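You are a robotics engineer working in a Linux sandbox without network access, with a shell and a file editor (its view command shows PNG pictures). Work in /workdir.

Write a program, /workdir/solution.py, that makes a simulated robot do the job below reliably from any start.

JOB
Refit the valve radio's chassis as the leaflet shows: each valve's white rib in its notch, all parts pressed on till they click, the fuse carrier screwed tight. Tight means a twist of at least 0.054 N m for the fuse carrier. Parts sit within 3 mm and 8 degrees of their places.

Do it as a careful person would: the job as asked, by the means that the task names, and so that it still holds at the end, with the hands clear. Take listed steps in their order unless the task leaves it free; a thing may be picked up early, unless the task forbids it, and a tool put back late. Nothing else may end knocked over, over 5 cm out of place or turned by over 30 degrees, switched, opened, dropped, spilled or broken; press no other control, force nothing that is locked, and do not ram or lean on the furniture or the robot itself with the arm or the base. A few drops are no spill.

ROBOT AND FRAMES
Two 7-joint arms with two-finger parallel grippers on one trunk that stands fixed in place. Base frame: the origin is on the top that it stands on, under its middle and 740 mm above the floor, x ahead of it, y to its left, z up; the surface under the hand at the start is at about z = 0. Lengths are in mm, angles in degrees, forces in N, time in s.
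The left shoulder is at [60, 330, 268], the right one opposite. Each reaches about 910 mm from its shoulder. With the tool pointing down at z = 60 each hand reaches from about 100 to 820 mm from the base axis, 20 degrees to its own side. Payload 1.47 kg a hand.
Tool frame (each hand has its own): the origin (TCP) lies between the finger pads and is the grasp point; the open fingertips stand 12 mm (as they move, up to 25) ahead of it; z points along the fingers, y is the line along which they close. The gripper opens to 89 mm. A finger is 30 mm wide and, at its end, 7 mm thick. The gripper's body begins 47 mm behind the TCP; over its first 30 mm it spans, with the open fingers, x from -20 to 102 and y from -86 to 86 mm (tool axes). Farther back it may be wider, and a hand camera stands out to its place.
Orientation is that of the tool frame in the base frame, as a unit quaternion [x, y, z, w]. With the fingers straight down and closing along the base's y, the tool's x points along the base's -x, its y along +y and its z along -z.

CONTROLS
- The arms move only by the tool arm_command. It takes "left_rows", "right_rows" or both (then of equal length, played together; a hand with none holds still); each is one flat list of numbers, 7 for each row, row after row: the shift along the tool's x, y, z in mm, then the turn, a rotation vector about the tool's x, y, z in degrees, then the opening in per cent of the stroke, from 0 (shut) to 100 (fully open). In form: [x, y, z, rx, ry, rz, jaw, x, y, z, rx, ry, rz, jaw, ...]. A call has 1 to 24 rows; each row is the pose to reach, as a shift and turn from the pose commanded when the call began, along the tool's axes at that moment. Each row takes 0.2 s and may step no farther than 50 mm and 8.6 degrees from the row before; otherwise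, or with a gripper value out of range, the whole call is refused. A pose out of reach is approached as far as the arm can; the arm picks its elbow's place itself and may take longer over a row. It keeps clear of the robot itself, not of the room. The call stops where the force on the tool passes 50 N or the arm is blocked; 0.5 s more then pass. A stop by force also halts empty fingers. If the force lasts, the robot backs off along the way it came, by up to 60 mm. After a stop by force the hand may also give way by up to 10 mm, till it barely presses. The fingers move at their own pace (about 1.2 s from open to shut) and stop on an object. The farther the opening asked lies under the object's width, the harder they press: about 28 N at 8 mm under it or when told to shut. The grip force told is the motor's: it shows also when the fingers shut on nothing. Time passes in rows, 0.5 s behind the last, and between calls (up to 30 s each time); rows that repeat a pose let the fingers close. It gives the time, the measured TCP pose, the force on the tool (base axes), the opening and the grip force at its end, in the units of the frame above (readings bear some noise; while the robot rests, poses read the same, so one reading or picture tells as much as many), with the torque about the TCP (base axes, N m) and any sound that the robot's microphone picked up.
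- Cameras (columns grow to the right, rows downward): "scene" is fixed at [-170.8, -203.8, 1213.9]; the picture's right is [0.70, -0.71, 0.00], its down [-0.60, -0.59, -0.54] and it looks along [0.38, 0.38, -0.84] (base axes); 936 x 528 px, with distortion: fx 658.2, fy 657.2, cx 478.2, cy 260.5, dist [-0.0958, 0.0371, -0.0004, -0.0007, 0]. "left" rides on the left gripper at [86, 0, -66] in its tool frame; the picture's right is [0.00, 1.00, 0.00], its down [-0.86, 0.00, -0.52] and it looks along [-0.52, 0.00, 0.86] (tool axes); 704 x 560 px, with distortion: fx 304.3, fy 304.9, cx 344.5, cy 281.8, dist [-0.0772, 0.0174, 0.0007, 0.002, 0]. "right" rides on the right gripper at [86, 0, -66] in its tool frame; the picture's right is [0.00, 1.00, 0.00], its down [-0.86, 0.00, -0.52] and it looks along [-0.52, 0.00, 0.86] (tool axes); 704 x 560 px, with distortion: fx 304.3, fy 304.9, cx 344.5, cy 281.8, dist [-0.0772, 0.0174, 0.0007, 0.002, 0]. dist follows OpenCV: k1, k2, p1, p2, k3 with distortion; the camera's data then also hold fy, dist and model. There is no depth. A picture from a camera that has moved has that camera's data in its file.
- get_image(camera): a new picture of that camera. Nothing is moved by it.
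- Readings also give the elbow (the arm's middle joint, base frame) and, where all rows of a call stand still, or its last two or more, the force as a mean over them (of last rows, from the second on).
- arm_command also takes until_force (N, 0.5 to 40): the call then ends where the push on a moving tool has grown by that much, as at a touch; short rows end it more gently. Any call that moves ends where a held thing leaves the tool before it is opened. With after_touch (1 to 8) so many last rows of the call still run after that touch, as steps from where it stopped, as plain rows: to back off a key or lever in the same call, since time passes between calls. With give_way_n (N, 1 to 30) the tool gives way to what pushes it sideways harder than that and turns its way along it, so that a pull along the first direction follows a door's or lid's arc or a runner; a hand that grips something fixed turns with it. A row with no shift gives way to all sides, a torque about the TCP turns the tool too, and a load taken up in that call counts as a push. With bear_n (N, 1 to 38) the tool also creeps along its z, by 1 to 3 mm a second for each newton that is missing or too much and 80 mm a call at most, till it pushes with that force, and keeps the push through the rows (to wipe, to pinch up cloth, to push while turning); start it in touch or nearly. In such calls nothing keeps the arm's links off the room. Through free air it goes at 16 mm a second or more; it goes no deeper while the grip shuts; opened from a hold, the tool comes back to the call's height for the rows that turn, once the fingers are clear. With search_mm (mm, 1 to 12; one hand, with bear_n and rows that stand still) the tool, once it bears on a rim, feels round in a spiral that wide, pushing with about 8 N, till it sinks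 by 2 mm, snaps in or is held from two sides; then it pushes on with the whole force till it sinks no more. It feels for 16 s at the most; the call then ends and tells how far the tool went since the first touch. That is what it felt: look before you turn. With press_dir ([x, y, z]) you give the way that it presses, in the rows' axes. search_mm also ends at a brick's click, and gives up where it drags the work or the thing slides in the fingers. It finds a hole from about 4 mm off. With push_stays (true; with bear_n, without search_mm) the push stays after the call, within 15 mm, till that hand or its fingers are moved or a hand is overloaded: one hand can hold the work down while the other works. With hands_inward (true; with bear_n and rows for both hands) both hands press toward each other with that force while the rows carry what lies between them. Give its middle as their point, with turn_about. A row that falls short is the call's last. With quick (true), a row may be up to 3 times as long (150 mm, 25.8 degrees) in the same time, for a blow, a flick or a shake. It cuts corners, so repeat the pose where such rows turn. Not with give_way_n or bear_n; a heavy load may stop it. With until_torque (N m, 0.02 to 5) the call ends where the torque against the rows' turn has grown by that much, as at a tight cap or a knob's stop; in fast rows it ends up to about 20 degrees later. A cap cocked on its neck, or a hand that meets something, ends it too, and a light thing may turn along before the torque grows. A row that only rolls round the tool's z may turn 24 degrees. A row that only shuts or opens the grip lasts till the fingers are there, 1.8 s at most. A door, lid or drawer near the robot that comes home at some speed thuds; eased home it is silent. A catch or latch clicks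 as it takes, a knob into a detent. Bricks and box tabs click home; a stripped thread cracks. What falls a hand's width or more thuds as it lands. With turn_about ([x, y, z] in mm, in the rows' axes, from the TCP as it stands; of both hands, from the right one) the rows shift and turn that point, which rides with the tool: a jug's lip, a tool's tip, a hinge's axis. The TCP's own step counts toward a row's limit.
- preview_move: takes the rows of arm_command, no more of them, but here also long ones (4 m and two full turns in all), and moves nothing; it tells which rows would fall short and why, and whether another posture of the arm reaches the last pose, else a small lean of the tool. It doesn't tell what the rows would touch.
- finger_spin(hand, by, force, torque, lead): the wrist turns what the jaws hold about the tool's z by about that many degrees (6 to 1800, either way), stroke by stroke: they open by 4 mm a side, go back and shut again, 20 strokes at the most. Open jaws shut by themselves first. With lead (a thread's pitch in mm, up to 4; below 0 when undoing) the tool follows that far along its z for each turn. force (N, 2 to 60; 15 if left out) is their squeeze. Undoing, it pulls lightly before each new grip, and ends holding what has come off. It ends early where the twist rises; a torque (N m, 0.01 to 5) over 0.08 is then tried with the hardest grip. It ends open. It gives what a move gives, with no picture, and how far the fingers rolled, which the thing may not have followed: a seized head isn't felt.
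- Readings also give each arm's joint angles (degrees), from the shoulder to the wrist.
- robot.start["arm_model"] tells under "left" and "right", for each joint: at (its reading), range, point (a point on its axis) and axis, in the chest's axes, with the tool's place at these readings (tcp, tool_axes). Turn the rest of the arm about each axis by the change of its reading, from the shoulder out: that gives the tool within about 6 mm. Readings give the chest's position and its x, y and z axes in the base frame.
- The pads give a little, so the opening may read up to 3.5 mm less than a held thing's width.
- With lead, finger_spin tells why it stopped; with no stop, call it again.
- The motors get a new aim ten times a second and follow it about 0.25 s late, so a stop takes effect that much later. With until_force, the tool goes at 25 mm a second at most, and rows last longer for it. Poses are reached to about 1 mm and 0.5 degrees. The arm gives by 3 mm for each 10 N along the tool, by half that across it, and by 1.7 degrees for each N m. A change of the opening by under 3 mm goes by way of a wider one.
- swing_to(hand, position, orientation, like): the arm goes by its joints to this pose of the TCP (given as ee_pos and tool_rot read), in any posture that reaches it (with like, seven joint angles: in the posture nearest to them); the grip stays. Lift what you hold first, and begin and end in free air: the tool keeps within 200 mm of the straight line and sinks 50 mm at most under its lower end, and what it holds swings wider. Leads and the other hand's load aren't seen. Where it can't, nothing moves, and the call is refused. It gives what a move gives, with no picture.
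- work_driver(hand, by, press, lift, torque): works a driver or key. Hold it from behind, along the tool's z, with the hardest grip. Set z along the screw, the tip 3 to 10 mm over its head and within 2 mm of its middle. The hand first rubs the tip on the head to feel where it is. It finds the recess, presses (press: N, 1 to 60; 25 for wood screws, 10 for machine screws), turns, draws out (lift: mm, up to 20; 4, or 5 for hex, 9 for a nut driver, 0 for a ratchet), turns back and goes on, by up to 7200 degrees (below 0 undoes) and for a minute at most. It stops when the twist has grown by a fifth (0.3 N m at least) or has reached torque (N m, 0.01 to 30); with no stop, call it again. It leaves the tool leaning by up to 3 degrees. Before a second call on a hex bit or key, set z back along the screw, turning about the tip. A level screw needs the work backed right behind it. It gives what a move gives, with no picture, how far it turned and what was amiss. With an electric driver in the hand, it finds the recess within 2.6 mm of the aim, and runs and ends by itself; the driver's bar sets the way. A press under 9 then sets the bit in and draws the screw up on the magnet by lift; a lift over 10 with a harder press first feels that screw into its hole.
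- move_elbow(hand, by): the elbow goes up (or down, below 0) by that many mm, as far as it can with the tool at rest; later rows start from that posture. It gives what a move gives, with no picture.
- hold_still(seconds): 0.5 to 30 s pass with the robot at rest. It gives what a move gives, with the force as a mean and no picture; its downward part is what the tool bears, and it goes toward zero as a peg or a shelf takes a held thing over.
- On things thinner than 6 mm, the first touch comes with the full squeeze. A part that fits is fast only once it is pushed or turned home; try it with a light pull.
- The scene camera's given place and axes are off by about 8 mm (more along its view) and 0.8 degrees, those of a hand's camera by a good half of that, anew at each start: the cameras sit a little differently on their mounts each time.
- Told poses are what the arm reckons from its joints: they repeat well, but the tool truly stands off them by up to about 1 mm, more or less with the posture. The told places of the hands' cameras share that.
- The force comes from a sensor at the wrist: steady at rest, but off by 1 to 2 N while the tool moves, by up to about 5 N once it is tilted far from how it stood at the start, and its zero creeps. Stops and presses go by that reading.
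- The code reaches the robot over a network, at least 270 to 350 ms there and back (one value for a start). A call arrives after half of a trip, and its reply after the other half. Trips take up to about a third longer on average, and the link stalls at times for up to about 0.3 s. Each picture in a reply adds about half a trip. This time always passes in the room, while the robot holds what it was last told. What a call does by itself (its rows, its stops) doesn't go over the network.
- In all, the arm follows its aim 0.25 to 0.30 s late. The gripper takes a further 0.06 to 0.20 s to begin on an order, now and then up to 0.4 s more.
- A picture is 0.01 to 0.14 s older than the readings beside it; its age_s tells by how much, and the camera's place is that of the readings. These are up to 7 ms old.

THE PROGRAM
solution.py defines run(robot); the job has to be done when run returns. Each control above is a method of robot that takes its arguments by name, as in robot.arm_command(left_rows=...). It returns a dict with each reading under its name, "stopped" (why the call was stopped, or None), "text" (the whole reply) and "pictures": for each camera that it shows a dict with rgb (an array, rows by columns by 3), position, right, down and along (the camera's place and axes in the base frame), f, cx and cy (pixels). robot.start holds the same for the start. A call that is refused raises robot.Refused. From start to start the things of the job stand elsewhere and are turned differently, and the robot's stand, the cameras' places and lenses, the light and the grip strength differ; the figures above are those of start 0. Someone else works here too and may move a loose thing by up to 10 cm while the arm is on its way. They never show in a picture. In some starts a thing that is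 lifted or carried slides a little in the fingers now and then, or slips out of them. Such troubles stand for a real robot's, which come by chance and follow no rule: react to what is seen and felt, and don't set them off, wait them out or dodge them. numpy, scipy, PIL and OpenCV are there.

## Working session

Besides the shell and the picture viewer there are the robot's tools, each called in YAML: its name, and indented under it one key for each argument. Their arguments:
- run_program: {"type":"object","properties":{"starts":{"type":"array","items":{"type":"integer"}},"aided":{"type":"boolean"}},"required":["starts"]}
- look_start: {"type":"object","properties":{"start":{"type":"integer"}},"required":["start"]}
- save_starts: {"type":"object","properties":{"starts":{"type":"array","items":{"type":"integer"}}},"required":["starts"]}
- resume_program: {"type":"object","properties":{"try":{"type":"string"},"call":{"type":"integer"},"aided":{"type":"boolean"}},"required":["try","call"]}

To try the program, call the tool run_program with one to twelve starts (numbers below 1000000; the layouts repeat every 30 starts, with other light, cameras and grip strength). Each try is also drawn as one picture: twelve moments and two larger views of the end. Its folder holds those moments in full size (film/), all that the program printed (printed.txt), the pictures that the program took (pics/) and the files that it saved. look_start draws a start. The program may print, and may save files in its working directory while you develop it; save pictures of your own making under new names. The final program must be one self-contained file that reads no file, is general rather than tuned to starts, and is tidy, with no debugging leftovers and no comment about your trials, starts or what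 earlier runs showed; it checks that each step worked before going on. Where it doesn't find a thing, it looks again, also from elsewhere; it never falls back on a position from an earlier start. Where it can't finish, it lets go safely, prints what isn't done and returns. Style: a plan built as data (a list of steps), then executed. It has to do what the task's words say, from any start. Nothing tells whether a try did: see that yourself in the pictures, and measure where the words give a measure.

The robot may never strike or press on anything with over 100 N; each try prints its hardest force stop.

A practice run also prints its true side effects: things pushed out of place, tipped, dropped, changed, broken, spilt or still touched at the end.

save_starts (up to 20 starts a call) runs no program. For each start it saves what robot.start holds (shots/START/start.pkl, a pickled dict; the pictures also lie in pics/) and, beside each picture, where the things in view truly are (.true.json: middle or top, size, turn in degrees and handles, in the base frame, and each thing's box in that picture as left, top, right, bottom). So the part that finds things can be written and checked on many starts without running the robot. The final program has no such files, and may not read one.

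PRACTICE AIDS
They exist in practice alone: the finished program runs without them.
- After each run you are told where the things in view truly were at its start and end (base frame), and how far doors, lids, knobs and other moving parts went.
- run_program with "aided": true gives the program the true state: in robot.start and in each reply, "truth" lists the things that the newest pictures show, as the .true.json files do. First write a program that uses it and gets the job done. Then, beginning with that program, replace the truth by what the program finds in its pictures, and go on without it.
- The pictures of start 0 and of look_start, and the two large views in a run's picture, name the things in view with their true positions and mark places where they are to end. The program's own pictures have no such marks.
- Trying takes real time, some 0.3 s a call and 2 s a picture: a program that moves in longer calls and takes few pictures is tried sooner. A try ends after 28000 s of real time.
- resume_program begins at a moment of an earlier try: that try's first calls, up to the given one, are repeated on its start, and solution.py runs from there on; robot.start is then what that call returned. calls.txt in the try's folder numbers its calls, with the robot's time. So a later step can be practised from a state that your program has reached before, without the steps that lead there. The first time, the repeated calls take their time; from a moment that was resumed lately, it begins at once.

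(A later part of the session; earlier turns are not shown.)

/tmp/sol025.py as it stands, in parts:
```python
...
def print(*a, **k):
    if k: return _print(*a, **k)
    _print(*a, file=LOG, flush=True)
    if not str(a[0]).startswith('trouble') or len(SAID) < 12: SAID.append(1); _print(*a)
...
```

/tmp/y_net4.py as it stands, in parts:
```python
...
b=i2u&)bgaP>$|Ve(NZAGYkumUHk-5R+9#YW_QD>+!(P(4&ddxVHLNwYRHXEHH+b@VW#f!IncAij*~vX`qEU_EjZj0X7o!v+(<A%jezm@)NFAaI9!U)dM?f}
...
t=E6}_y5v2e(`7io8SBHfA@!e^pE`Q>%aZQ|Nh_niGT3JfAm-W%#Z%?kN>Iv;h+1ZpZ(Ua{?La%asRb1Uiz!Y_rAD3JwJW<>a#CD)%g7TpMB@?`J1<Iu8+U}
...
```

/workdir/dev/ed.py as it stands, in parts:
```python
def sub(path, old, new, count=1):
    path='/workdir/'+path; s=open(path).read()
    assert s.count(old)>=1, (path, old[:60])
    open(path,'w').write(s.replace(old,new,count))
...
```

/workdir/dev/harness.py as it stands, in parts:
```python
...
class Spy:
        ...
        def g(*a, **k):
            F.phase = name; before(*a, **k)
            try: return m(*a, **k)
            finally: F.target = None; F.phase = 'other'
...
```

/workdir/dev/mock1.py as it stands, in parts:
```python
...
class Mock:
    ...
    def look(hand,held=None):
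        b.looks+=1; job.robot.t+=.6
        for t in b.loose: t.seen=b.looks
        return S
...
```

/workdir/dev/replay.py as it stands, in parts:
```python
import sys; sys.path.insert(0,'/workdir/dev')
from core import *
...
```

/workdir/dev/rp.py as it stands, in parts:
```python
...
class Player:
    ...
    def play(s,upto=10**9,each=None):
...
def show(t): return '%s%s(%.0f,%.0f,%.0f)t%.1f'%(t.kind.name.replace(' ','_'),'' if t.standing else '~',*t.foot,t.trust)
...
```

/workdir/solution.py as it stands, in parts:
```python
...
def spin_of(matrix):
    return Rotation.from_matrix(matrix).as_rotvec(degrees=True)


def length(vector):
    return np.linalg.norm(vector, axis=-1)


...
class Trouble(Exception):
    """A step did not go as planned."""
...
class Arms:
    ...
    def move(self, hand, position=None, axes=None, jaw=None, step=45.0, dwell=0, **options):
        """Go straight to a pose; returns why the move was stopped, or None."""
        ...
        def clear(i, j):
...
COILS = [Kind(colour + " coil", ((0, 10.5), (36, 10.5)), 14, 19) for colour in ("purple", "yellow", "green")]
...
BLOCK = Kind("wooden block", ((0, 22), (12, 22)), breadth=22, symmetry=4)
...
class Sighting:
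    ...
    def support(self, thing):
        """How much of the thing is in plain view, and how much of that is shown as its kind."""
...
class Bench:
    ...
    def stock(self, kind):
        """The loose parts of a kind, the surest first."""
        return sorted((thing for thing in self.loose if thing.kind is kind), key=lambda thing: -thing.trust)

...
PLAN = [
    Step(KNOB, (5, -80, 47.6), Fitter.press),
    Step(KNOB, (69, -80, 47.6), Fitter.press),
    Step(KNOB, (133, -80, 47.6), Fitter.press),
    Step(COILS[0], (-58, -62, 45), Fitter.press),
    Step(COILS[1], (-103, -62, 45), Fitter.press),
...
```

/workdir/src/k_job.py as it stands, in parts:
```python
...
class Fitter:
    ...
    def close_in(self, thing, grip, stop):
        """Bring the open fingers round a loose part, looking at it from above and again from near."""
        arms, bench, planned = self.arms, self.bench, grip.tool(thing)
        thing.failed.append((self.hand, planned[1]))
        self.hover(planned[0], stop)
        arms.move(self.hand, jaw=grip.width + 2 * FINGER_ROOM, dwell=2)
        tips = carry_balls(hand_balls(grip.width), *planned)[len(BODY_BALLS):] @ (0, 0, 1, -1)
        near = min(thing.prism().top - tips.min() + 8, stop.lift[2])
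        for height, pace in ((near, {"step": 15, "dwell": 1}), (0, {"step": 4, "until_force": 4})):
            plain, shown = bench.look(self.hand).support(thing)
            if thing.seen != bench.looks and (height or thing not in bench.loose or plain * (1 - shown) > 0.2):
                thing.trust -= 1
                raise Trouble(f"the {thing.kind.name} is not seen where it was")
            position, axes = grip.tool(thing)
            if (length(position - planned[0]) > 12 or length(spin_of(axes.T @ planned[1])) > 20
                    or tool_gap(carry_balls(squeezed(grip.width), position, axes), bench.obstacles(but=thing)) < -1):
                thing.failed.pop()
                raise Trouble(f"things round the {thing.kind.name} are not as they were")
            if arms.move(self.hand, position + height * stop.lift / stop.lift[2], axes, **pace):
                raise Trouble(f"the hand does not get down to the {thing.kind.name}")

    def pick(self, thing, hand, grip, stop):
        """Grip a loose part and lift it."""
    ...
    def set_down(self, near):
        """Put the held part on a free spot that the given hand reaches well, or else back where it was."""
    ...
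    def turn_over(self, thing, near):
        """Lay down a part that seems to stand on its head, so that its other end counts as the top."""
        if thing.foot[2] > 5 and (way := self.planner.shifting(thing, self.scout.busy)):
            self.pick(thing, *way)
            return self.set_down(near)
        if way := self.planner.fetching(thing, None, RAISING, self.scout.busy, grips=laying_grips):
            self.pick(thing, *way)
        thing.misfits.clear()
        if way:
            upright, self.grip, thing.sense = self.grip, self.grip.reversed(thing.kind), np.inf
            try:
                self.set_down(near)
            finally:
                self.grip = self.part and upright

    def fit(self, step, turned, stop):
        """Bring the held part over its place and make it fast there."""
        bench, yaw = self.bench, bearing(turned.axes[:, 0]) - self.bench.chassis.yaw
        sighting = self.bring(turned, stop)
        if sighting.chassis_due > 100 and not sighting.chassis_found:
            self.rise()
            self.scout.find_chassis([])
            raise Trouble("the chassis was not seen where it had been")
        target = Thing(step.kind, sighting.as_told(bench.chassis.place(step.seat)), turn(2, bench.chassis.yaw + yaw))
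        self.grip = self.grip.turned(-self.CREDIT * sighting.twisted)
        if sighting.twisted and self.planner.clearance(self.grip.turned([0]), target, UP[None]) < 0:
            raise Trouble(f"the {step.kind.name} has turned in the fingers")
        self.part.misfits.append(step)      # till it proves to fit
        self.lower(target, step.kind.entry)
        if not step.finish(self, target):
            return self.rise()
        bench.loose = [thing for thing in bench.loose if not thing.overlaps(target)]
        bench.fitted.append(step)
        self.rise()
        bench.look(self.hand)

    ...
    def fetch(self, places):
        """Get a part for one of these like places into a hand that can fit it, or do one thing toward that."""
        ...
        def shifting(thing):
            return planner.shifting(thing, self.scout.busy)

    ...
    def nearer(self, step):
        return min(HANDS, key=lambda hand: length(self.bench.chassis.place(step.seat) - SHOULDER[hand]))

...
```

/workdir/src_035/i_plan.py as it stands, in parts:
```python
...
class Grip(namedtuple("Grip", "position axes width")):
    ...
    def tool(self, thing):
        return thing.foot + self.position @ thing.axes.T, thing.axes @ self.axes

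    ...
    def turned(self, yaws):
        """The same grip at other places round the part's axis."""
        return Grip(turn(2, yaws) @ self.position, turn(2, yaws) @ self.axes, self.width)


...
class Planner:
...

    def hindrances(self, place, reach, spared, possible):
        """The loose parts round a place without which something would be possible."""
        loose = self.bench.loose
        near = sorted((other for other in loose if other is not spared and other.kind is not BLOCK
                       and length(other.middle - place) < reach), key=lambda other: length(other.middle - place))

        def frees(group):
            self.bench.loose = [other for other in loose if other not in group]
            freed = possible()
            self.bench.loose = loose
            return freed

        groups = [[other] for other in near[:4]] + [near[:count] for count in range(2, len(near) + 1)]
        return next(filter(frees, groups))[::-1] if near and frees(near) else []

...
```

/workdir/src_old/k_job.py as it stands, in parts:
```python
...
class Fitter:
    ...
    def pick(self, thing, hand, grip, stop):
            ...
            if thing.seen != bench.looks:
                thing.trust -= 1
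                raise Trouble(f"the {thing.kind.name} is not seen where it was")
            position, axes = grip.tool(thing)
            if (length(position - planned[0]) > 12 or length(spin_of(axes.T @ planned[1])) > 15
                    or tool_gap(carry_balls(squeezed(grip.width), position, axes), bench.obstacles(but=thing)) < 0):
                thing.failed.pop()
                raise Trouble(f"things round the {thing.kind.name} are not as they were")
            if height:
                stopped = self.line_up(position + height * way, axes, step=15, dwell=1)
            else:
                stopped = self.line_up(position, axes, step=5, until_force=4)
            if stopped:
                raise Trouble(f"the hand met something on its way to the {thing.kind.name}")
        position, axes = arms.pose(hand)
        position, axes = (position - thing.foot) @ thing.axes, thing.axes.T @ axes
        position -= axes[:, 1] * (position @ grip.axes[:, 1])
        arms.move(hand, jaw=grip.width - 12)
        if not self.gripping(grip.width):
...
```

```bash
cd /workdir; cp -r src src_036; python3 - <<'E'
import sys; sys.path.insert(0,'/workdir/dev')
from ed import *
sub('src/k_job.py','''            plain, shown = bench.look(self.hand).support(thing)
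''','''            foot, turned = thing.foot, thing.axes
            plain, shown = bench.look(self.hand).support(thing)
            if not height and thing.standing and thing.kind.breadth and length(spin_of(turned.T @ thing.axes)) > 20:
                thing.foot, thing.axes = foot, turned       # half hidden by the fingers, its sides are easily mixed up
''')
sub('src/k_job.py','''                thing.failed.pop()
                raise Trouble(f"things round''','''                if height:
                    thing.failed.pop()
                raise Trouble(f"things round''')
sub('src/k_job.py','''    def fit(self, step, turned, stop):
''','''    def make_room(self, thing, near):
        """Move a neighbour away from a part that has been hard to get at; tells whether there was one to move."""
        for other in self.planner.neighbours(thing.middle, 110, thing):
            if len(other.failed) < 2 and (way := self.planner.shifting(other, self.scout.busy)):
                thing.failed.pop(0)
                self.pick(other, *way)
                self.set_down(near)
                return True
        return False

    def fit(self, step, turned, stop):
''')
sub('src/k_job.py','''                thing.misfits.clear()
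        pitches =''','''                thing.misfits.clear()
            if len(thing.failed) > 1 and self.make_room(thing, self.nearer(places[0])):
                return None
        pitches =''')
sub('src/i_plan.py','''    def hindrances(self, place, reach, spared, possible):
        """The loose parts round a place without which something would be possible."""
        loose = self.bench.loose
        near = sorted((other for other in loose if other is not spared and other.kind is not BLOCK
                       and length(other.middle - place) < reach), key=lambda other: length(other.middle - place))
''','''    def neighbours(self, place, reach, spared):
        """The loose parts round a place, the nearest first."""
        return sorted((other for other in self.bench.loose if other is not spared and other.kind is not BLOCK
                       and length(other.middle - place) < reach), key=lambda other: length(other.middle - place))

    def hindrances(self, place, reach, spared, possible):
        """The loose parts round a place without which something would be possible."""
        loose, near = self.bench.loose, self.neighbours(place, reach, spared)
''')
E
dev/build.sh; cp solution.py keep/solution_037.py; cd dev; cat > t99.py <<'E'
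from rp import *
P=Player('036_start400'); b=P.b; J=P.job; pl=J.planner
P.play(186); t=b.stock(COILS[0])[0]; t.failed=[('left',np.eye(3))]*2
J.pick=lambda th,h,g,st:(print('pick',show(th),h,g.tool(th)[1][:,2].round(2),round(st.cost)),b.loose.remove(th) if th is not t else None); J.set_down=lambda near:print('set down',near)
J.scout.find=lambda k,c:b.stock(k)[:c]
J.fetch([PLAN[3]]); J.fetch([PLAN[3]]); t.failed.append(('left',np.eye(3))); J.fetch([PLAN[3]]); J.fetch([PLAN[3]])
E
(OMP_NUM_THREADS=1 timeout 40 python3 t99.py > /tmp/a.txt 2>&1 & OMP_NUM_THREADS=1 timeout 40 python3 mock1.py 9 > /tmp/b.txt 2>&1; wait); cat /tmp/a.txt /tmp/b.txt
```

```text
172850 solution.py
pick black_valve(43,503,0)t4.0 left [ 0.25 -0.07 -0.97] 25
set down left
pick purple_coil(60,436,0)t4.0 left [ 0.25 -0.43 -0.87] 29
pick red_valve(131,488,0)t2.4 left [-0.25 -0.07 -0.97] 21
set down left
pick purple_coil(60,436,0)t4.0 left [-0.   -0.5  -0.87] 25
9 20 cpu 13 sim 653 swings 72 l l l l l l l l l15 r r r l[-0] l[-0] l[-0] l15[-0] l[-0] r15 r15 r
```

run_program:
  starts: [420,430,421,423,425,428,432,436,439,444]
  aided: false

```text
start 420: the program ran to its end; ended at 1008 s after 444 calls; force stops 0; side effects: none; picture: runs/037_start420/film.png
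truly, at the start (base frame, mm): radio chassis middle [332.0, 370.0, 48.0], turned -90.0 degrees; red valve middle [134.0, 658.0, 38.0], turned 126.0 degrees; screening can middle [585.0, 51.0, 32.0], turned -170.0 degrees; gold valve middle [237.0, 633.0, 38.0], turned 68.0 degrees; screening can middle [343.0, 63.0, 32.0], turned 115.0 degrees; blue valve middle [65.0, 724.0, 38.0], turned 176.0 degrees; screening can middle [209.0, -1.0, 32.0], turned -3.0 degrees; square filter can middle [484.0, 89.0, 26.0], turned 36.0 degrees; square filter can middle [196.0, 108.0, 26.0], turned 114.0 degrees; black valve middle [503.0, 616.0, 48.0], turned -62.0 degrees; silver valve middle [472.0, 854.0, 46.0], turned 46.0 degrees; orange capacitor middle [462.0, 30.0, 29.0], turned -27.0 degrees; orange capacitor middle [278.0, 106.0, 29.0], turned 20.0 degrees; fuse carrier middle [63.0, 556.0, 14.0], turned 177.0 degrees; white voltage link middle [482.0, 186.0, 12.0], turned -59.0 degrees; green wave coil middle [290.0, 627.0, 18.0], turned -11.0 degrees
truly, at the end (base frame, mm): radio chassis middle [332.0, 370.0, 48.0], turned -90.0 degrees; red valve middle [343.0, 505.0, 83.0], turned -90.0 degrees; screening can middle [343.0, 505.0, 77.0], turned -155.0 degrees; gold valve middle [343.0, 385.0, 83.0], turned -87.0 degrees; screening can middle [344.0, 385.0, 77.0], turned -154.0 degrees; blue valve middle [344.0, 265.0, 83.0], turned -90.0 degrees; screening can middle [344.0, 265.0, 77.0], turned 57.0 degrees; square filter can middle [344.0, 325.0, 71.0], turned 90.0 degrees; square filter can middle [343.0, 445.0, 71.0], turned -180.0 degrees; black valve middle [406.0, 505.0, 93.0], turned -91.0 degrees; silver valve middle [406.0, 442.0, 91.0], turned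 -90.0 degrees; orange capacitor middle [407.0, 382.0, 75.0], turned 40.0 degrees; orange capacitor middle [408.0, 326.0, 75.0], turned 39.0 degrees; fuse carrier middle [409.0, 224.0, 97.0], turned 14.0 degrees; white voltage link middle [408.0, 261.0, 95.0], turned -90.0 degrees; green wave coil middle [269.0, 517.0, 63.0], turned -11.0 degrees
20 of 20 parts are fitted

start 430: the program ran to its end; ended at 1265 s after 573 calls; force stops 0; side effects: none; picture: runs/037_start430/film.png
truly, at the start (base frame, mm): radio chassis middle [301.0, 253.0, 48.0], turned 81.0 degrees; red valve middle [135.0, 487.0, 38.0], turned -175.0 degrees; screening can middle [466.0, -189.0, 32.0], turned -35.0 degrees; gold valve middle [194.0, 538.0, 38.0], turned 10.0 degrees; screening can middle [388.0, -33.0, 32.0], turned -107.0 degrees; blue valve middle [362.0, 519.0, 38.0], turned -10.0 degrees; screening can middle [254.0, -91.0, 32.0], turned 141.0 degrees; square filter can middle [146.0, 30.0, 26.0], turned -3.0 degrees; square filter can middle [387.0, -153.0, 26.0], turned -176.0 degrees; black valve middle [42.0, 503.0, 48.0], turned -26.0 degrees; silver valve middle [269.0, 593.0, 46.0], turned 62.0 degrees; orange capacitor middle [326.0, -7.0, 29.0], turned -51.0 degrees; orange capacitor middle [207.0, 14.0, 29.0], turned -50.0 degrees; fuse carrier middle [513.0, 459.0, 14.0], turned -34.0 degrees; white voltage link middle [430.0, 20.0, 12.0], turned -68.0 degrees; green wave coil middle [69.0, 173.0, 18.0], turned -57.0 degrees
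truly, at the end (base frame, mm): radio chassis middle [301.0, 253.0, 48.0], turned 81.0 degrees; red valve middle [268.0, 122.0, 83.0], turned 85.0 degrees; screening can middle [268.0, 122.0, 77.0], turned 15.0 degrees; gold valve middle [287.0, 240.0, 83.0], turned 81.0 degrees; screening can middle [286.0, 240.0, 77.0], turned -26.0 degrees; blue valve middle [305.0, 359.0, 83.0], turned 79.0 degrees; screening can middle [305.0, 359.0, 77.0], turned -140.0 degrees; square filter can middle [277.0, 181.0, 71.0], turned 81.0 degrees; square filter can middle [296.0, 300.0, 71.0], turned 171.0 degrees; black valve middle [205.0, 131.0, 93.0], turned 80.0 degrees; silver valve middle [215.0, 194.0, 91.0], turned 81.0 degrees; orange capacitor middle [233.0, 310.0, 75.0], turned -120.0 degrees; orange capacitor middle [225.0, 253.0, 75.0], turned 14.0 degrees; green wave coil middle [339.0, 97.0, 63.0], turned -82.0 degrees; yellow wave coil middle [346.0, 142.0, 63.0], turned -36.0 degrees; purple wave coil middle [353.0, 186.0, 63.0], turned -19.0 degrees
trouble: the hand does not get down to the purple coil
trouble: the hand does not get down to the purple coil
trouble: the yellow coil is not seen where it was
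20 of 20 parts are fitted

start 421: the program ran to its end; ended at 1162 s after 531 calls; force stops 0; side effects: none; picture: runs/037_start421/film.png
truly, at the start (base frame, mm): radio chassis middle [340.0, 100.0, 48.0], turned -90.0 degrees; red valve middle [170.0, 408.0, 14.0], turned 129.0 degrees; screening can middle [513.0, -166.0, 32.0], turned -6.0 degrees; gold valve middle [280.0, 411.0, 38.0], turned 11.0 degrees; screening can middle [109.0, -210.0, 32.0], turned 75.0 degrees; screening can middle [215.0, -183.0, 32.0], turned 54.0 degrees; square filter can middle [192.0, 118.0, 26.0], turned 143.0 degrees; square filter can middle [315.0, -257.0, 26.0], turned -102.0 degrees; black valve middle [503.0, 350.0, 48.0], turned -85.0 degrees; silver valve middle [243.0, 311.0, 46.0], turned 94.0 degrees; orange capacitor middle [100.0, -9.0, 29.0], turned 77.0 degrees; orange capacitor middle [305.0, -173.0, 29.0], turned -139.0 degrees; fuse carrier middle [481.0, 153.0, 14.0], turned -62.0 degrees; white voltage link middle [380.0, -303.0, 12.0], turned 8.0 degrees; green wave coil middle [328.0, 412.0, 18.0], turned -178.0 degrees; yellow wave coil middle [174.0, 235.0, 18.0], turned -139.0 degrees
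truly, at the end (base frame, mm): radio chassis middle [339.0, 100.0, 48.0], turned -90.0 degrees; red valve middle [350.0, 235.0, 83.0], turned -90.0 degrees; screening can middle [351.0, 235.0, 77.0], turned 39.0 degrees; gold valve middle [351.0, 115.0, 83.0], turned -90.0 degrees; screening can middle [351.0, 115.0, 77.0], turned 140.0 degrees; blue valve middle [351.0, -5.0, 83.0], turned -89.0 degrees; screening can middle [351.0, -5.0, 77.0], turned 85.0 degrees; square filter can middle [351.0, 175.0, 71.0], turned -180.0 degrees; square filter can middle [351.0, 55.0, 71.0], turned -90.0 degrees; black valve middle [414.0, 235.0, 93.0], turned -91.0 degrees; silver valve middle [414.0, 172.0, 91.0], turned -91.0 degrees; orange capacitor middle [415.0, 55.0, 75.0], turned 48.0 degrees; orange capacitor middle [415.0, 112.0, 75.0], turned -153.0 degrees; fuse carrier middle [415.0, -46.0, 97.0], turned -104.0 degrees; white voltage link middle [415.0, -9.0, 95.0], turned -90.0 degrees; green wave coil middle [277.0, 248.0, 63.0], turned 108.0 degrees
trouble: things round the square filter can are not as they were
20 of 20 parts are fitted

start 423: the program ran to its end; ended at 1573 s after 696 calls; force stops 0; side effects: none; picture: runs/037_start423/film.png
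truly, at the start (base frame, mm): radio chassis middle [209.0, 23.0, 48.0], turned -89.0 degrees; red valve middle [442.0, 110.0, 38.0], turned -70.0 degrees; screening can middle [382.0, 16.0, 32.0], turned 89.0 degrees; screening can middle [515.0, -232.0, 32.0], turned 35.0 degrees; blue valve middle [250.0, 368.0, 38.0], turned -23.0 degrees; screening can middle [253.0, -214.0, 32.0], turned -76.0 degrees; square filter can middle [325.0, -208.0, 26.0], turned -123.0 degrees; square filter can middle [407.0, -176.0, 26.0], turned 147.0 degrees; black valve middle [364.0, 249.0, 48.0], turned -89.0 degrees; silver valve middle [389.0, 172.0, 46.0], turned -134.0 degrees; orange capacitor middle [458.0, -45.0, 29.0], turned -177.0 degrees; orange capacitor middle [346.0, -275.0, 29.0], turned -86.0 degrees; fuse carrier middle [175.0, 285.0, 14.0], turned -65.0 degrees; white voltage link middle [364.0, -41.0, 12.0], turned 137.0 degrees; green wave coil middle [264.0, 257.0, 18.0], turned 159.0 degrees; yellow wave coil middle [323.0, 317.0, 18.0], turned 9.0 degrees
truly, at the end (base frame, mm): radio chassis middle [207.0, 25.0, 48.0], turned -89.0 degrees; red valve middle [216.0, 160.0, 83.0], turned -89.0 degrees; screening can middle [216.0, 160.0, 77.0], turned 105.0 degrees; gold valve middle [218.0, 40.0, 83.0], turned -90.0 degrees; screening can middle [219.0, 40.0, 77.0], turned 116.0 degrees; blue valve middle [221.0, -80.0, 83.0], turned -85.0 degrees; screening can middle [221.0, -80.0, 77.0], turned -44.0 degrees; square filter can middle [220.0, -20.0, 71.0], turned -89.0 degrees; square filter can middle [217.0, 100.0, 71.0], turned -179.0 degrees; black valve middle [279.0, 161.0, 93.0], turned -91.0 degrees; silver valve middle [280.0, 98.0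, 91.0], turned -89.0 degrees; orange capacitor middle [284.0, -18.0, 75.0], turned 139.0 degrees; orange capacitor middle [282.0, 39.0, 75.0], turned -132.0 degrees; fuse carrier middle [286.0, -120.0, 97.0], turned -174.0 degrees; white voltage link middle [285.0, -83.0, 95.0], turned 91.0 degrees; green wave coil middle [142.0, 171.0, 63.0], turned 106.0 degrees
trouble: the fuse carrier is not seen where it was
trouble: the fuse carrier is not seen where it was
trouble: the fuse carrier has slipped out of the fingers
trouble: the fuse carrier is not seen where it was
trouble: the fuse carrier is not seen where it was
20 of 20 parts are fitted

start 425: the program ran to its end; ended at 1146 s after 515 calls; force stops 0; side effects: none; picture: runs/037_start425/film.png
truly, at the start (base frame, mm): radio chassis middle [264.0, 145.0, 48.0], turned -91.0 degrees; red valve middle [96.0, 238.0, 38.0], turned 134.0 degrees; screening can middle [72.0, 173.0, 32.0], turned 80.0 degrees; gold valve middle [233.0, 533.0, 38.0], turned -64.0 degrees; screening can middle [403.0, -79.0, 32.0], turned -111.0 degrees; blue valve middle [478.0, 415.0, 38.0], turned -149.0 degrees; screening can middle [416.0, -257.0, 32.0], turned 173.0 degrees; square filter can middle [370.0, -164.0, 26.0], turned -87.0 degrees; square filter can middle [240.0, -189.0, 26.0], turned 95.0 degrees; black valve middle [309.0, 422.0, 48.0], turned -78.0 degrees; silver valve middle [490.0, 487.0, 46.0], turned 97.0 degrees; orange capacitor middle [347.0, -93.0, 29.0], turned 79.0 degrees; orange capacitor middle [299.0, -256.0, 29.0], turned 10.0 degrees; fuse carrier middle [214.0, 459.0, 14.0], turned 8.0 degrees; white voltage link middle [322.0, -205.0, 12.0], turned 138.0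 degrees; green wave coil middle [422.0, 184.0, 18.0], turned -179.0 degrees
truly, at the end (base frame, mm): radio chassis middle [263.0, 145.0, 48.0], turned -91.0 degrees; red valve middle [276.0, 280.0, 83.0], turned -90.0 degrees; screening can middle [277.0, 280.0, 77.0], turned 170.0 degrees; gold valve middle [274.0, 160.0, 83.0], turned -91.0 degrees; screening can middle [275.0, 160.0, 77.0], turned -142.0 degrees; blue valve middle [272.0, 40.0, 83.0], turned -90.0 degrees; screening can middle [273.0, 40.0, 77.0], turned -157.0 degrees; square filter can middle [276.0, 220.0, 71.0], turned -91.0 degrees; square filter can middle [274.0, 100.0, 71.0], turned 89.0 degrees; black valve middle [340.0, 279.0, 93.0], turned -91.0 degrees; silver valve middle [339.0, 216.0, 91.0], turned -92.0 degrees; orange capacitor middle [338.0, 156.0, 75.0], turned 78.0 degrees; orange capacitor middle [336.0, 97.0, 75.0], turned 100.0 degrees; fuse carrier middle [336.0, -2.0, 97.0], turned -141.0 degrees; white voltage link middle [337.0, 35.0, 95.0], turned 89.0 degrees; green wave coil middle [203.0, 294.0, 63.0], turned -15.0 degrees
trouble: the brown knob is not seen where it was
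20 of 20 parts are fitted

start 428: the program ran to its end; ended at 1167 s after 529 calls; force stops 0; side effects: none; picture: runs/037_start428/film.png
truly, at the start (base frame, mm): radio chassis middle [340.0, 100.0, 48.0], turned -90.0 degrees; red valve middle [293.0, 430.0, 38.0], turned 174.0 degrees; screening can middle [359.0, -261.0, 32.0], turned -98.0 degrees; gold valve middle [379.0, 432.0, 38.0], turned 170.0 degrees; screening can middle [182.0, -162.0, 32.0], turned 18.0 degrees; blue valve middle [484.0, 206.0, 38.0], turned -177.0 degrees; screening can middle [107.0, -38.0, 32.0], turned -116.0 degrees; square filter can middle [334.0, -128.0, 26.0], turned -30.0 degrees; square filter can middle [545.0, -222.0, 26.0], turned 165.0 degrees; black valve middle [102.0, 110.0, 48.0], turned 68.0 degrees; silver valve middle [381.0, 337.0, 46.0], turned 80.0 degrees; orange capacitor middle [437.0, -117.0, 29.0], turned -93.0 degrees; orange capacitor middle [644.0, -211.0, 29.0], turned 90.0 degrees; fuse carrier middle [468.0, 408.0, 14.0], turned -42.0 degrees; white voltage link middle [200.0, -83.0, 12.0], turned -73.0 degrees; green wave coil middle [292.0, 494.0, 18.0], turned 98.0 degrees
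truly, at the end (base frame, mm): radio chassis middle [339.0, 100.0, 48.0], turned -90.0 degrees; red valve middle [351.0, 235.0, 83.0], turned -91.0 degrees; screening can middle [351.0, 235.0, 77.0], turned -22.0 degrees; gold valve middle [351.0, 115.0, 83.0], turned -90.0 degrees; screening can middle [351.0, 115.0, 77.0], turned 106.0 degrees; blue valve middle [351.0, -5.0, 83.0], turned -90.0 degrees; screening can middle [351.0, -5.0, 77.0], turned -13.0 degrees; square filter can middle [351.0, 175.0, 71.0], turned 0.0 degrees; square filter can middle [351.0, 55.0, 71.0], turned -180.0 degrees; black valve middle [414.0, 235.0, 93.0], turned -88.0 degrees; silver valve middle [414.0, 172.0, 91.0], turned -90.0 degrees; orange capacitor middle [414.0, 112.0, 75.0], turned -33.0 degrees; orange capacitor middle [414.0, 54.0, 75.0], turned 120.0 degrees; fuse carrier middle [415.0, -46.0, 97.0], turned -68.0 degrees; white voltage link middle [415.0, -9.0, 95.0], turned -90.0 degrees; green wave coil middle [277.0, 248.0, 63.0], turned 82.0 degrees
trouble: the valve under the can has come loose
20 of 20 parts are fitted

start 432: the program ran to its end; ended at 1140 s after 527 calls; force stops 0; side effects: none; picture: runs/037_start432/film.png
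truly, at the start (base frame, mm): radio chassis middle [330.0, 270.0, 48.0], turned -90.0 degrees; red valve middle [316.0, 541.0, 38.0], turned 180.0 degrees; screening can middle [417.0, -28.0, 32.0], turned 118.0 degrees; gold valve middle [494.0, 756.0, 38.0], turned -177.0 degrees; screening can middle [181.0, -32.0, 32.0], turned -41.0 degrees; blue valve middle [66.0, 654.0, 38.0], turned 39.0 degrees; screening can middle [91.0, 0.0, 32.0], turned -176.0 degrees; square filter can middle [455.0, -156.0, 26.0], turned -44.0 degrees; square filter can middle [210.0, 33.0, 26.0], turned 130.0 degrees; black valve middle [127.0, 486.0, 48.0], turned -146.0 degrees; silver valve middle [204.0, 502.0, 46.0], turned -156.0 degrees; orange capacitor middle [477.0, 288.0, 29.0], turned -170.0 degrees; orange capacitor middle [288.0, -89.0, 29.0], turned -102.0 degrees; fuse carrier middle [392.0, 479.0, 14.0], turned 71.0 degrees; white voltage link middle [203.0, -102.0, 12.0], turned 43.0 degrees; green wave coil middle [391.0, 561.0, 18.0], turned 119.0 degrees
truly, at the end (base frame, mm): radio chassis middle [330.0, 270.0, 48.0], turned -90.0 degrees; red valve middle [341.0, 405.0, 83.0], turned -90.0 degrees; screening can middle [342.0, 405.0, 77.0], turned -167.0 degrees; gold valve middle [341.0, 285.0, 83.0], turned -89.0 degrees; screening can middle [342.0, 285.0, 77.0], turned 19.0 degrees; blue valve middle [341.0, 165.0, 83.0], turned -89.0 degrees; screening can middle [342.0, 165.0, 77.0], turned 108.0 degrees; square filter can middle [342.0, 225.0, 71.0], turned 0.0 degrees; square filter can middle [342.0, 345.0, 71.0], turned 180.0 degrees; black valve middle [405.0, 405.0, 93.0], turned -92.0 degrees; silver valve middle [405.0, 342.0, 91.0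], turned -90.0 degrees; orange capacitor middle [405.0, 283.0, 75.0], turned -170.0 degrees; orange capacitor middle [405.0, 226.0, 75.0], turned -11.0 degrees; fuse carrier middle [406.0, 124.0, 97.0], turned 170.0 degrees; white voltage link middle [406.0, 161.0, 95.0], turned 90.0 degrees; green wave coil middle [268.0, 418.0, 63.0], turned 74.0 degrees
20 of 20 parts are fitted

start 436: the program ran to its end; ended at 1203 s after 553 calls; force stops 0; side effects: none; picture: runs/037_start436/film.png
truly, at the start (base frame, mm): radio chassis middle [213.0, 41.0, 48.0], turned -96.0 degrees; red valve middle [428.0, 271.0, 38.0], turned 117.0 degrees; screening can middle [465.0, -124.0, 32.0], turned -97.0 degrees; gold valve middle [291.0, 519.0, 38.0], turned -149.0 degrees; screening can middle [431.0, 38.0, 32.0], turned -4.0 degrees; blue valve middle [268.0, 279.0, 38.0], turned 58.0 degrees; screening can middle [548.0, -231.0, 32.0], turned 148.0 degrees; square filter can middle [286.0, -342.0, 26.0], turned 166.0 degrees; square filter can middle [234.0, -240.0, 26.0], turned -46.0 degrees; black valve middle [430.0, 200.0, 48.0], turned -150.0 degrees; silver valve middle [477.0, 472.0, 46.0], turned 130.0 degrees; orange capacitor middle [376.0, -111.0, 29.0], turned 16.0 degrees; orange capacitor middle [400.0, -197.0, 29.0], turned -42.0 degrees; fuse carrier middle [524.0, 284.0, 14.0], turned -107.0 degrees; white voltage link middle [225.0, -177.0, 12.0], turned -86.0 degrees; green wave coil middle [56.0, 236.0, 18.0], turned -97.0 degrees
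truly, at the end (base frame, mm): radio chassis middle [212.0, 41.0, 48.0], turned -96.0 degrees; red valve middle [237.0, 174.0, 83.0], turned -93.0 degrees; screening can middle [238.0, 174.0, 77.0], turned -50.0 degrees; gold valve middle [225.0, 55.0, 83.0], turned -92.0 degrees; screening can middle [226.0, 55.0, 77.0], turned -37.0 degrees; blue valve middle [213.0, -64.0, 83.0], turned -93.0 degrees; screening can middle [213.0, -64.0, 77.0], turned -117.0 degrees; square filter can middle [219.0, -5.0, 71.0], turned -96.0 degrees; square filter can middle [232.0, 115.0, 71.0], turned -6.0 degrees; black valve middle [300.0, 168.0, 93.0], turned -99.0 degrees; silver valve middle [294.0, 105.0, 91.0], turned -96.0 degrees; orange capacitor middle [288.0, 47.0, 75.0], turned 56.0 degrees; orange capacitor middle [283.0, -10.0, 75.0], turned -3.0 degrees; fuse carrier middle [273.0, -112.0, 97.0], turned -155.0 degrees; white voltage link middle [277.0, -75.0, 95.0], turned -96.0 degrees; green wave coil middle [165.0, 195.0, 63.0], turned -44.0 degrees
trouble: the brown knob is not seen where it was
trouble: the left arm's swing was stopped: stopped (left hand): the held thing left the tool; the commanded pose is now the measured one
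trouble: the green coil has slipped out of the fingers
20 of 20 parts are fitted

start 439: the program ran to its end; ended at 1035 s after 481 calls; force stops 0; side effects: none; picture: runs/037_start439/film.png
truly, at the start (base frame, mm): radio chassis middle [387.0, 309.0, 48.0], turned 89.0 degrees; red valve middle [287.0, 649.0, 38.0], turned 141.0 degrees; screening can middle [498.0, -4.0, 32.0], turned 28.0 degrees; gold valve middle [283.0, 738.0, 38.0], turned -1.0 degrees; screening can middle [156.0, -53.0, 32.0], turned 109.0 degrees; blue valve middle [201.0, 762.0, 38.0], turned -28.0 degrees; screening can middle [426.0, 3.0, 32.0], turned -174.0 degrees; square filter can middle [222.0, 191.0, 26.0], turned -70.0 degrees; square filter can middle [252.0, 14.0, 26.0], turned 57.0 degrees; black valve middle [174.0, 412.0, 48.0], turned 101.0 degrees; silver valve middle [464.0, 543.0, 46.0], turned -170.0 degrees; orange capacitor middle [580.0, 85.0, 29.0], turned 151.0 degrees; orange capacitor middle [594.0, -27.0, 29.0], turned -149.0 degrees; fuse carrier middle [157.0, 650.0, 14.0], turned -70.0 degrees; green wave coil middle [91.0, 595.0, 18.0], turned 45.0 degrees; yellow wave coil middle [454.0, 841.0, 18.0], turned 174.0 degrees
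truly, at the end (base frame, mm): radio chassis middle [387.0, 309.0, 48.0], turned 89.0 degrees; red valve middle [374.0, 174.0, 83.0], turned 90.0 degrees; screening can middle [373.0, 174.0, 77.0], turned -2.0 degrees; gold valve middle [375.0, 294.0, 83.0], turned 90.0 degrees; screening can middle [375.0, 294.0, 77.0], turned 145.0 degrees; blue valve middle [376.0, 414.0, 83.0], turned 89.0 degrees; screening can middle [376.0, 414.0, 77.0], turned -101.0 degrees; square filter can middle [374.0, 234.0, 71.0], turned -91.0 degrees; square filter can middle [375.0, 354.0, 71.0], turned 89.0 degrees; black valve middle [310.0, 175.0, 93.0], turned 91.0 degrees; silver valve middle [311.0, 238.0, 91.0], turned 94.0 degrees; orange capacitor middle [312.0, 297.0, 75.0], turned -167.0 degrees; orange capacitor middle [312.0, 356.0, 75.0], turned -30.0 degrees; fuse carrier middle [312.0, 456.0, 97.0], turned -82.0 degrees; white voltage link middle [312.0, 419.0, 95.0], turned 89.0 degrees; green wave coil middle [447.0, 160.0, 63.0], turned -166.0 degrees
trouble: things round the white voltage link are not as they were
20 of 20 parts are fitted

start 444: the program ran to its end; ended at 1171 s after 530 calls; force stops 0; side effects: none; picture: runs/037_start444/film.png
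truly, at the start (base frame, mm): radio chassis middle [340.0, 55.0, 48.0], turned -91.0 degrees; red valve middle [140.0, 52.0, 38.0], turned -174.0 degrees; screening can middle [156.0, 122.0, 32.0], turned -75.0 degrees; gold valve middle [468.0, 380.0, 38.0], turned -93.0 degrees; screening can middle [406.0, -164.0, 32.0], turned 52.0 degrees; screening can middle [410.0, -274.0, 32.0], turned 108.0 degrees; square filter can middle [166.0, -94.0, 26.0], turned -90.0 degrees; square filter can middle [147.0, -35.0, 26.0], turned 22.0 degrees; black valve middle [457.0, 293.0, 48.0], turned -7.0 degrees; silver valve middle [367.0, 363.0, 46.0], turned -143.0 degrees; orange capacitor middle [486.0, -285.0, 29.0], turned -73.0 degrees; orange capacitor middle [219.0, -237.0, 29.0], turned 18.0 degrees; fuse carrier middle [374.0, 296.0, 14.0], turned 58.0 degrees; white voltage link middle [642.0, -194.0, 12.0], turned -159.0 degrees; green wave coil middle [486.0, 180.0, 18.0], turned 141.0 degrees; yellow wave coil middle [366.0, 535.0, 18.0], turned 41.0 degrees
truly, at the end (base frame, mm): radio chassis middle [339.0, 55.0, 48.0], turned -90.0 degrees; red valve middle [351.0, 190.0, 83.0], turned -91.0 degrees; screening can middle [352.0, 190.0, 77.0], turned -1.0 degrees; gold valve middle [350.0, 70.0, 83.0], turned -90.0 degrees; screening can middle [351.0, 70.0, 77.0], turned 112.0 degrees; blue valve middle [350.0, -50.0, 83.0], turned -91.0 degrees; screening can middle [350.0, -50.0, 77.0], turned 123.0 degrees; square filter can middle [351.0, 130.0, 71.0], turned -90.0 degrees; square filter can middle [350.0, 10.0, 71.0], turned -1.0 degrees; black valve middle [415.0, 189.0, 93.0], turned -92.0 degrees; silver valve middle [414.0, 126.0,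 91.0], turned -92.0 degrees; orange capacitor middle [413.0, 8.0, 75.0], turned -59.0 degrees; orange capacitor middle [414.0, 66.0, 75.0], turned 33.0 degrees; fuse carrier middle [414.0, -92.0, 97.0], turned -45.0 degrees; white voltage link middle [414.0, -55.0, 95.0], turned -90.0 degrees; green wave coil middle [278.0, 203.0, 63.0], turned 170.0 degrees
trouble: things round the white voltage link are not as they were
20 of 20 parts are fitted
```

```bash
cd /workdir; cmp solution.py runs/037_start444/solution.py && echo "same file as was run"; grep -n -E "open\(|truth|pickle|imread|imwrite" solution.py | cut -c1-120
```

```text
same file as was run
```

View /workdir/runs/037_start436/film.png

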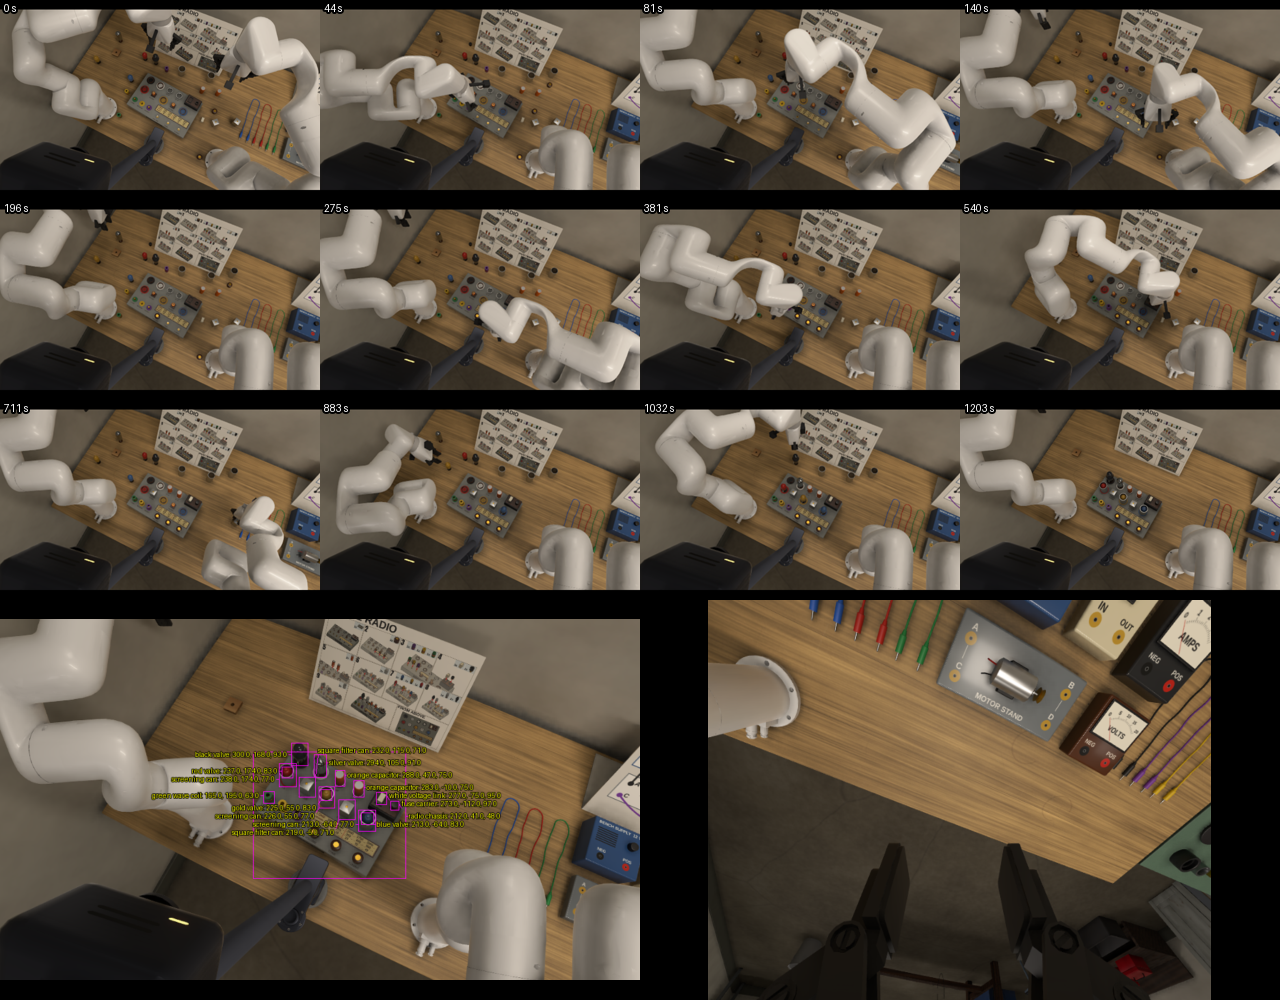

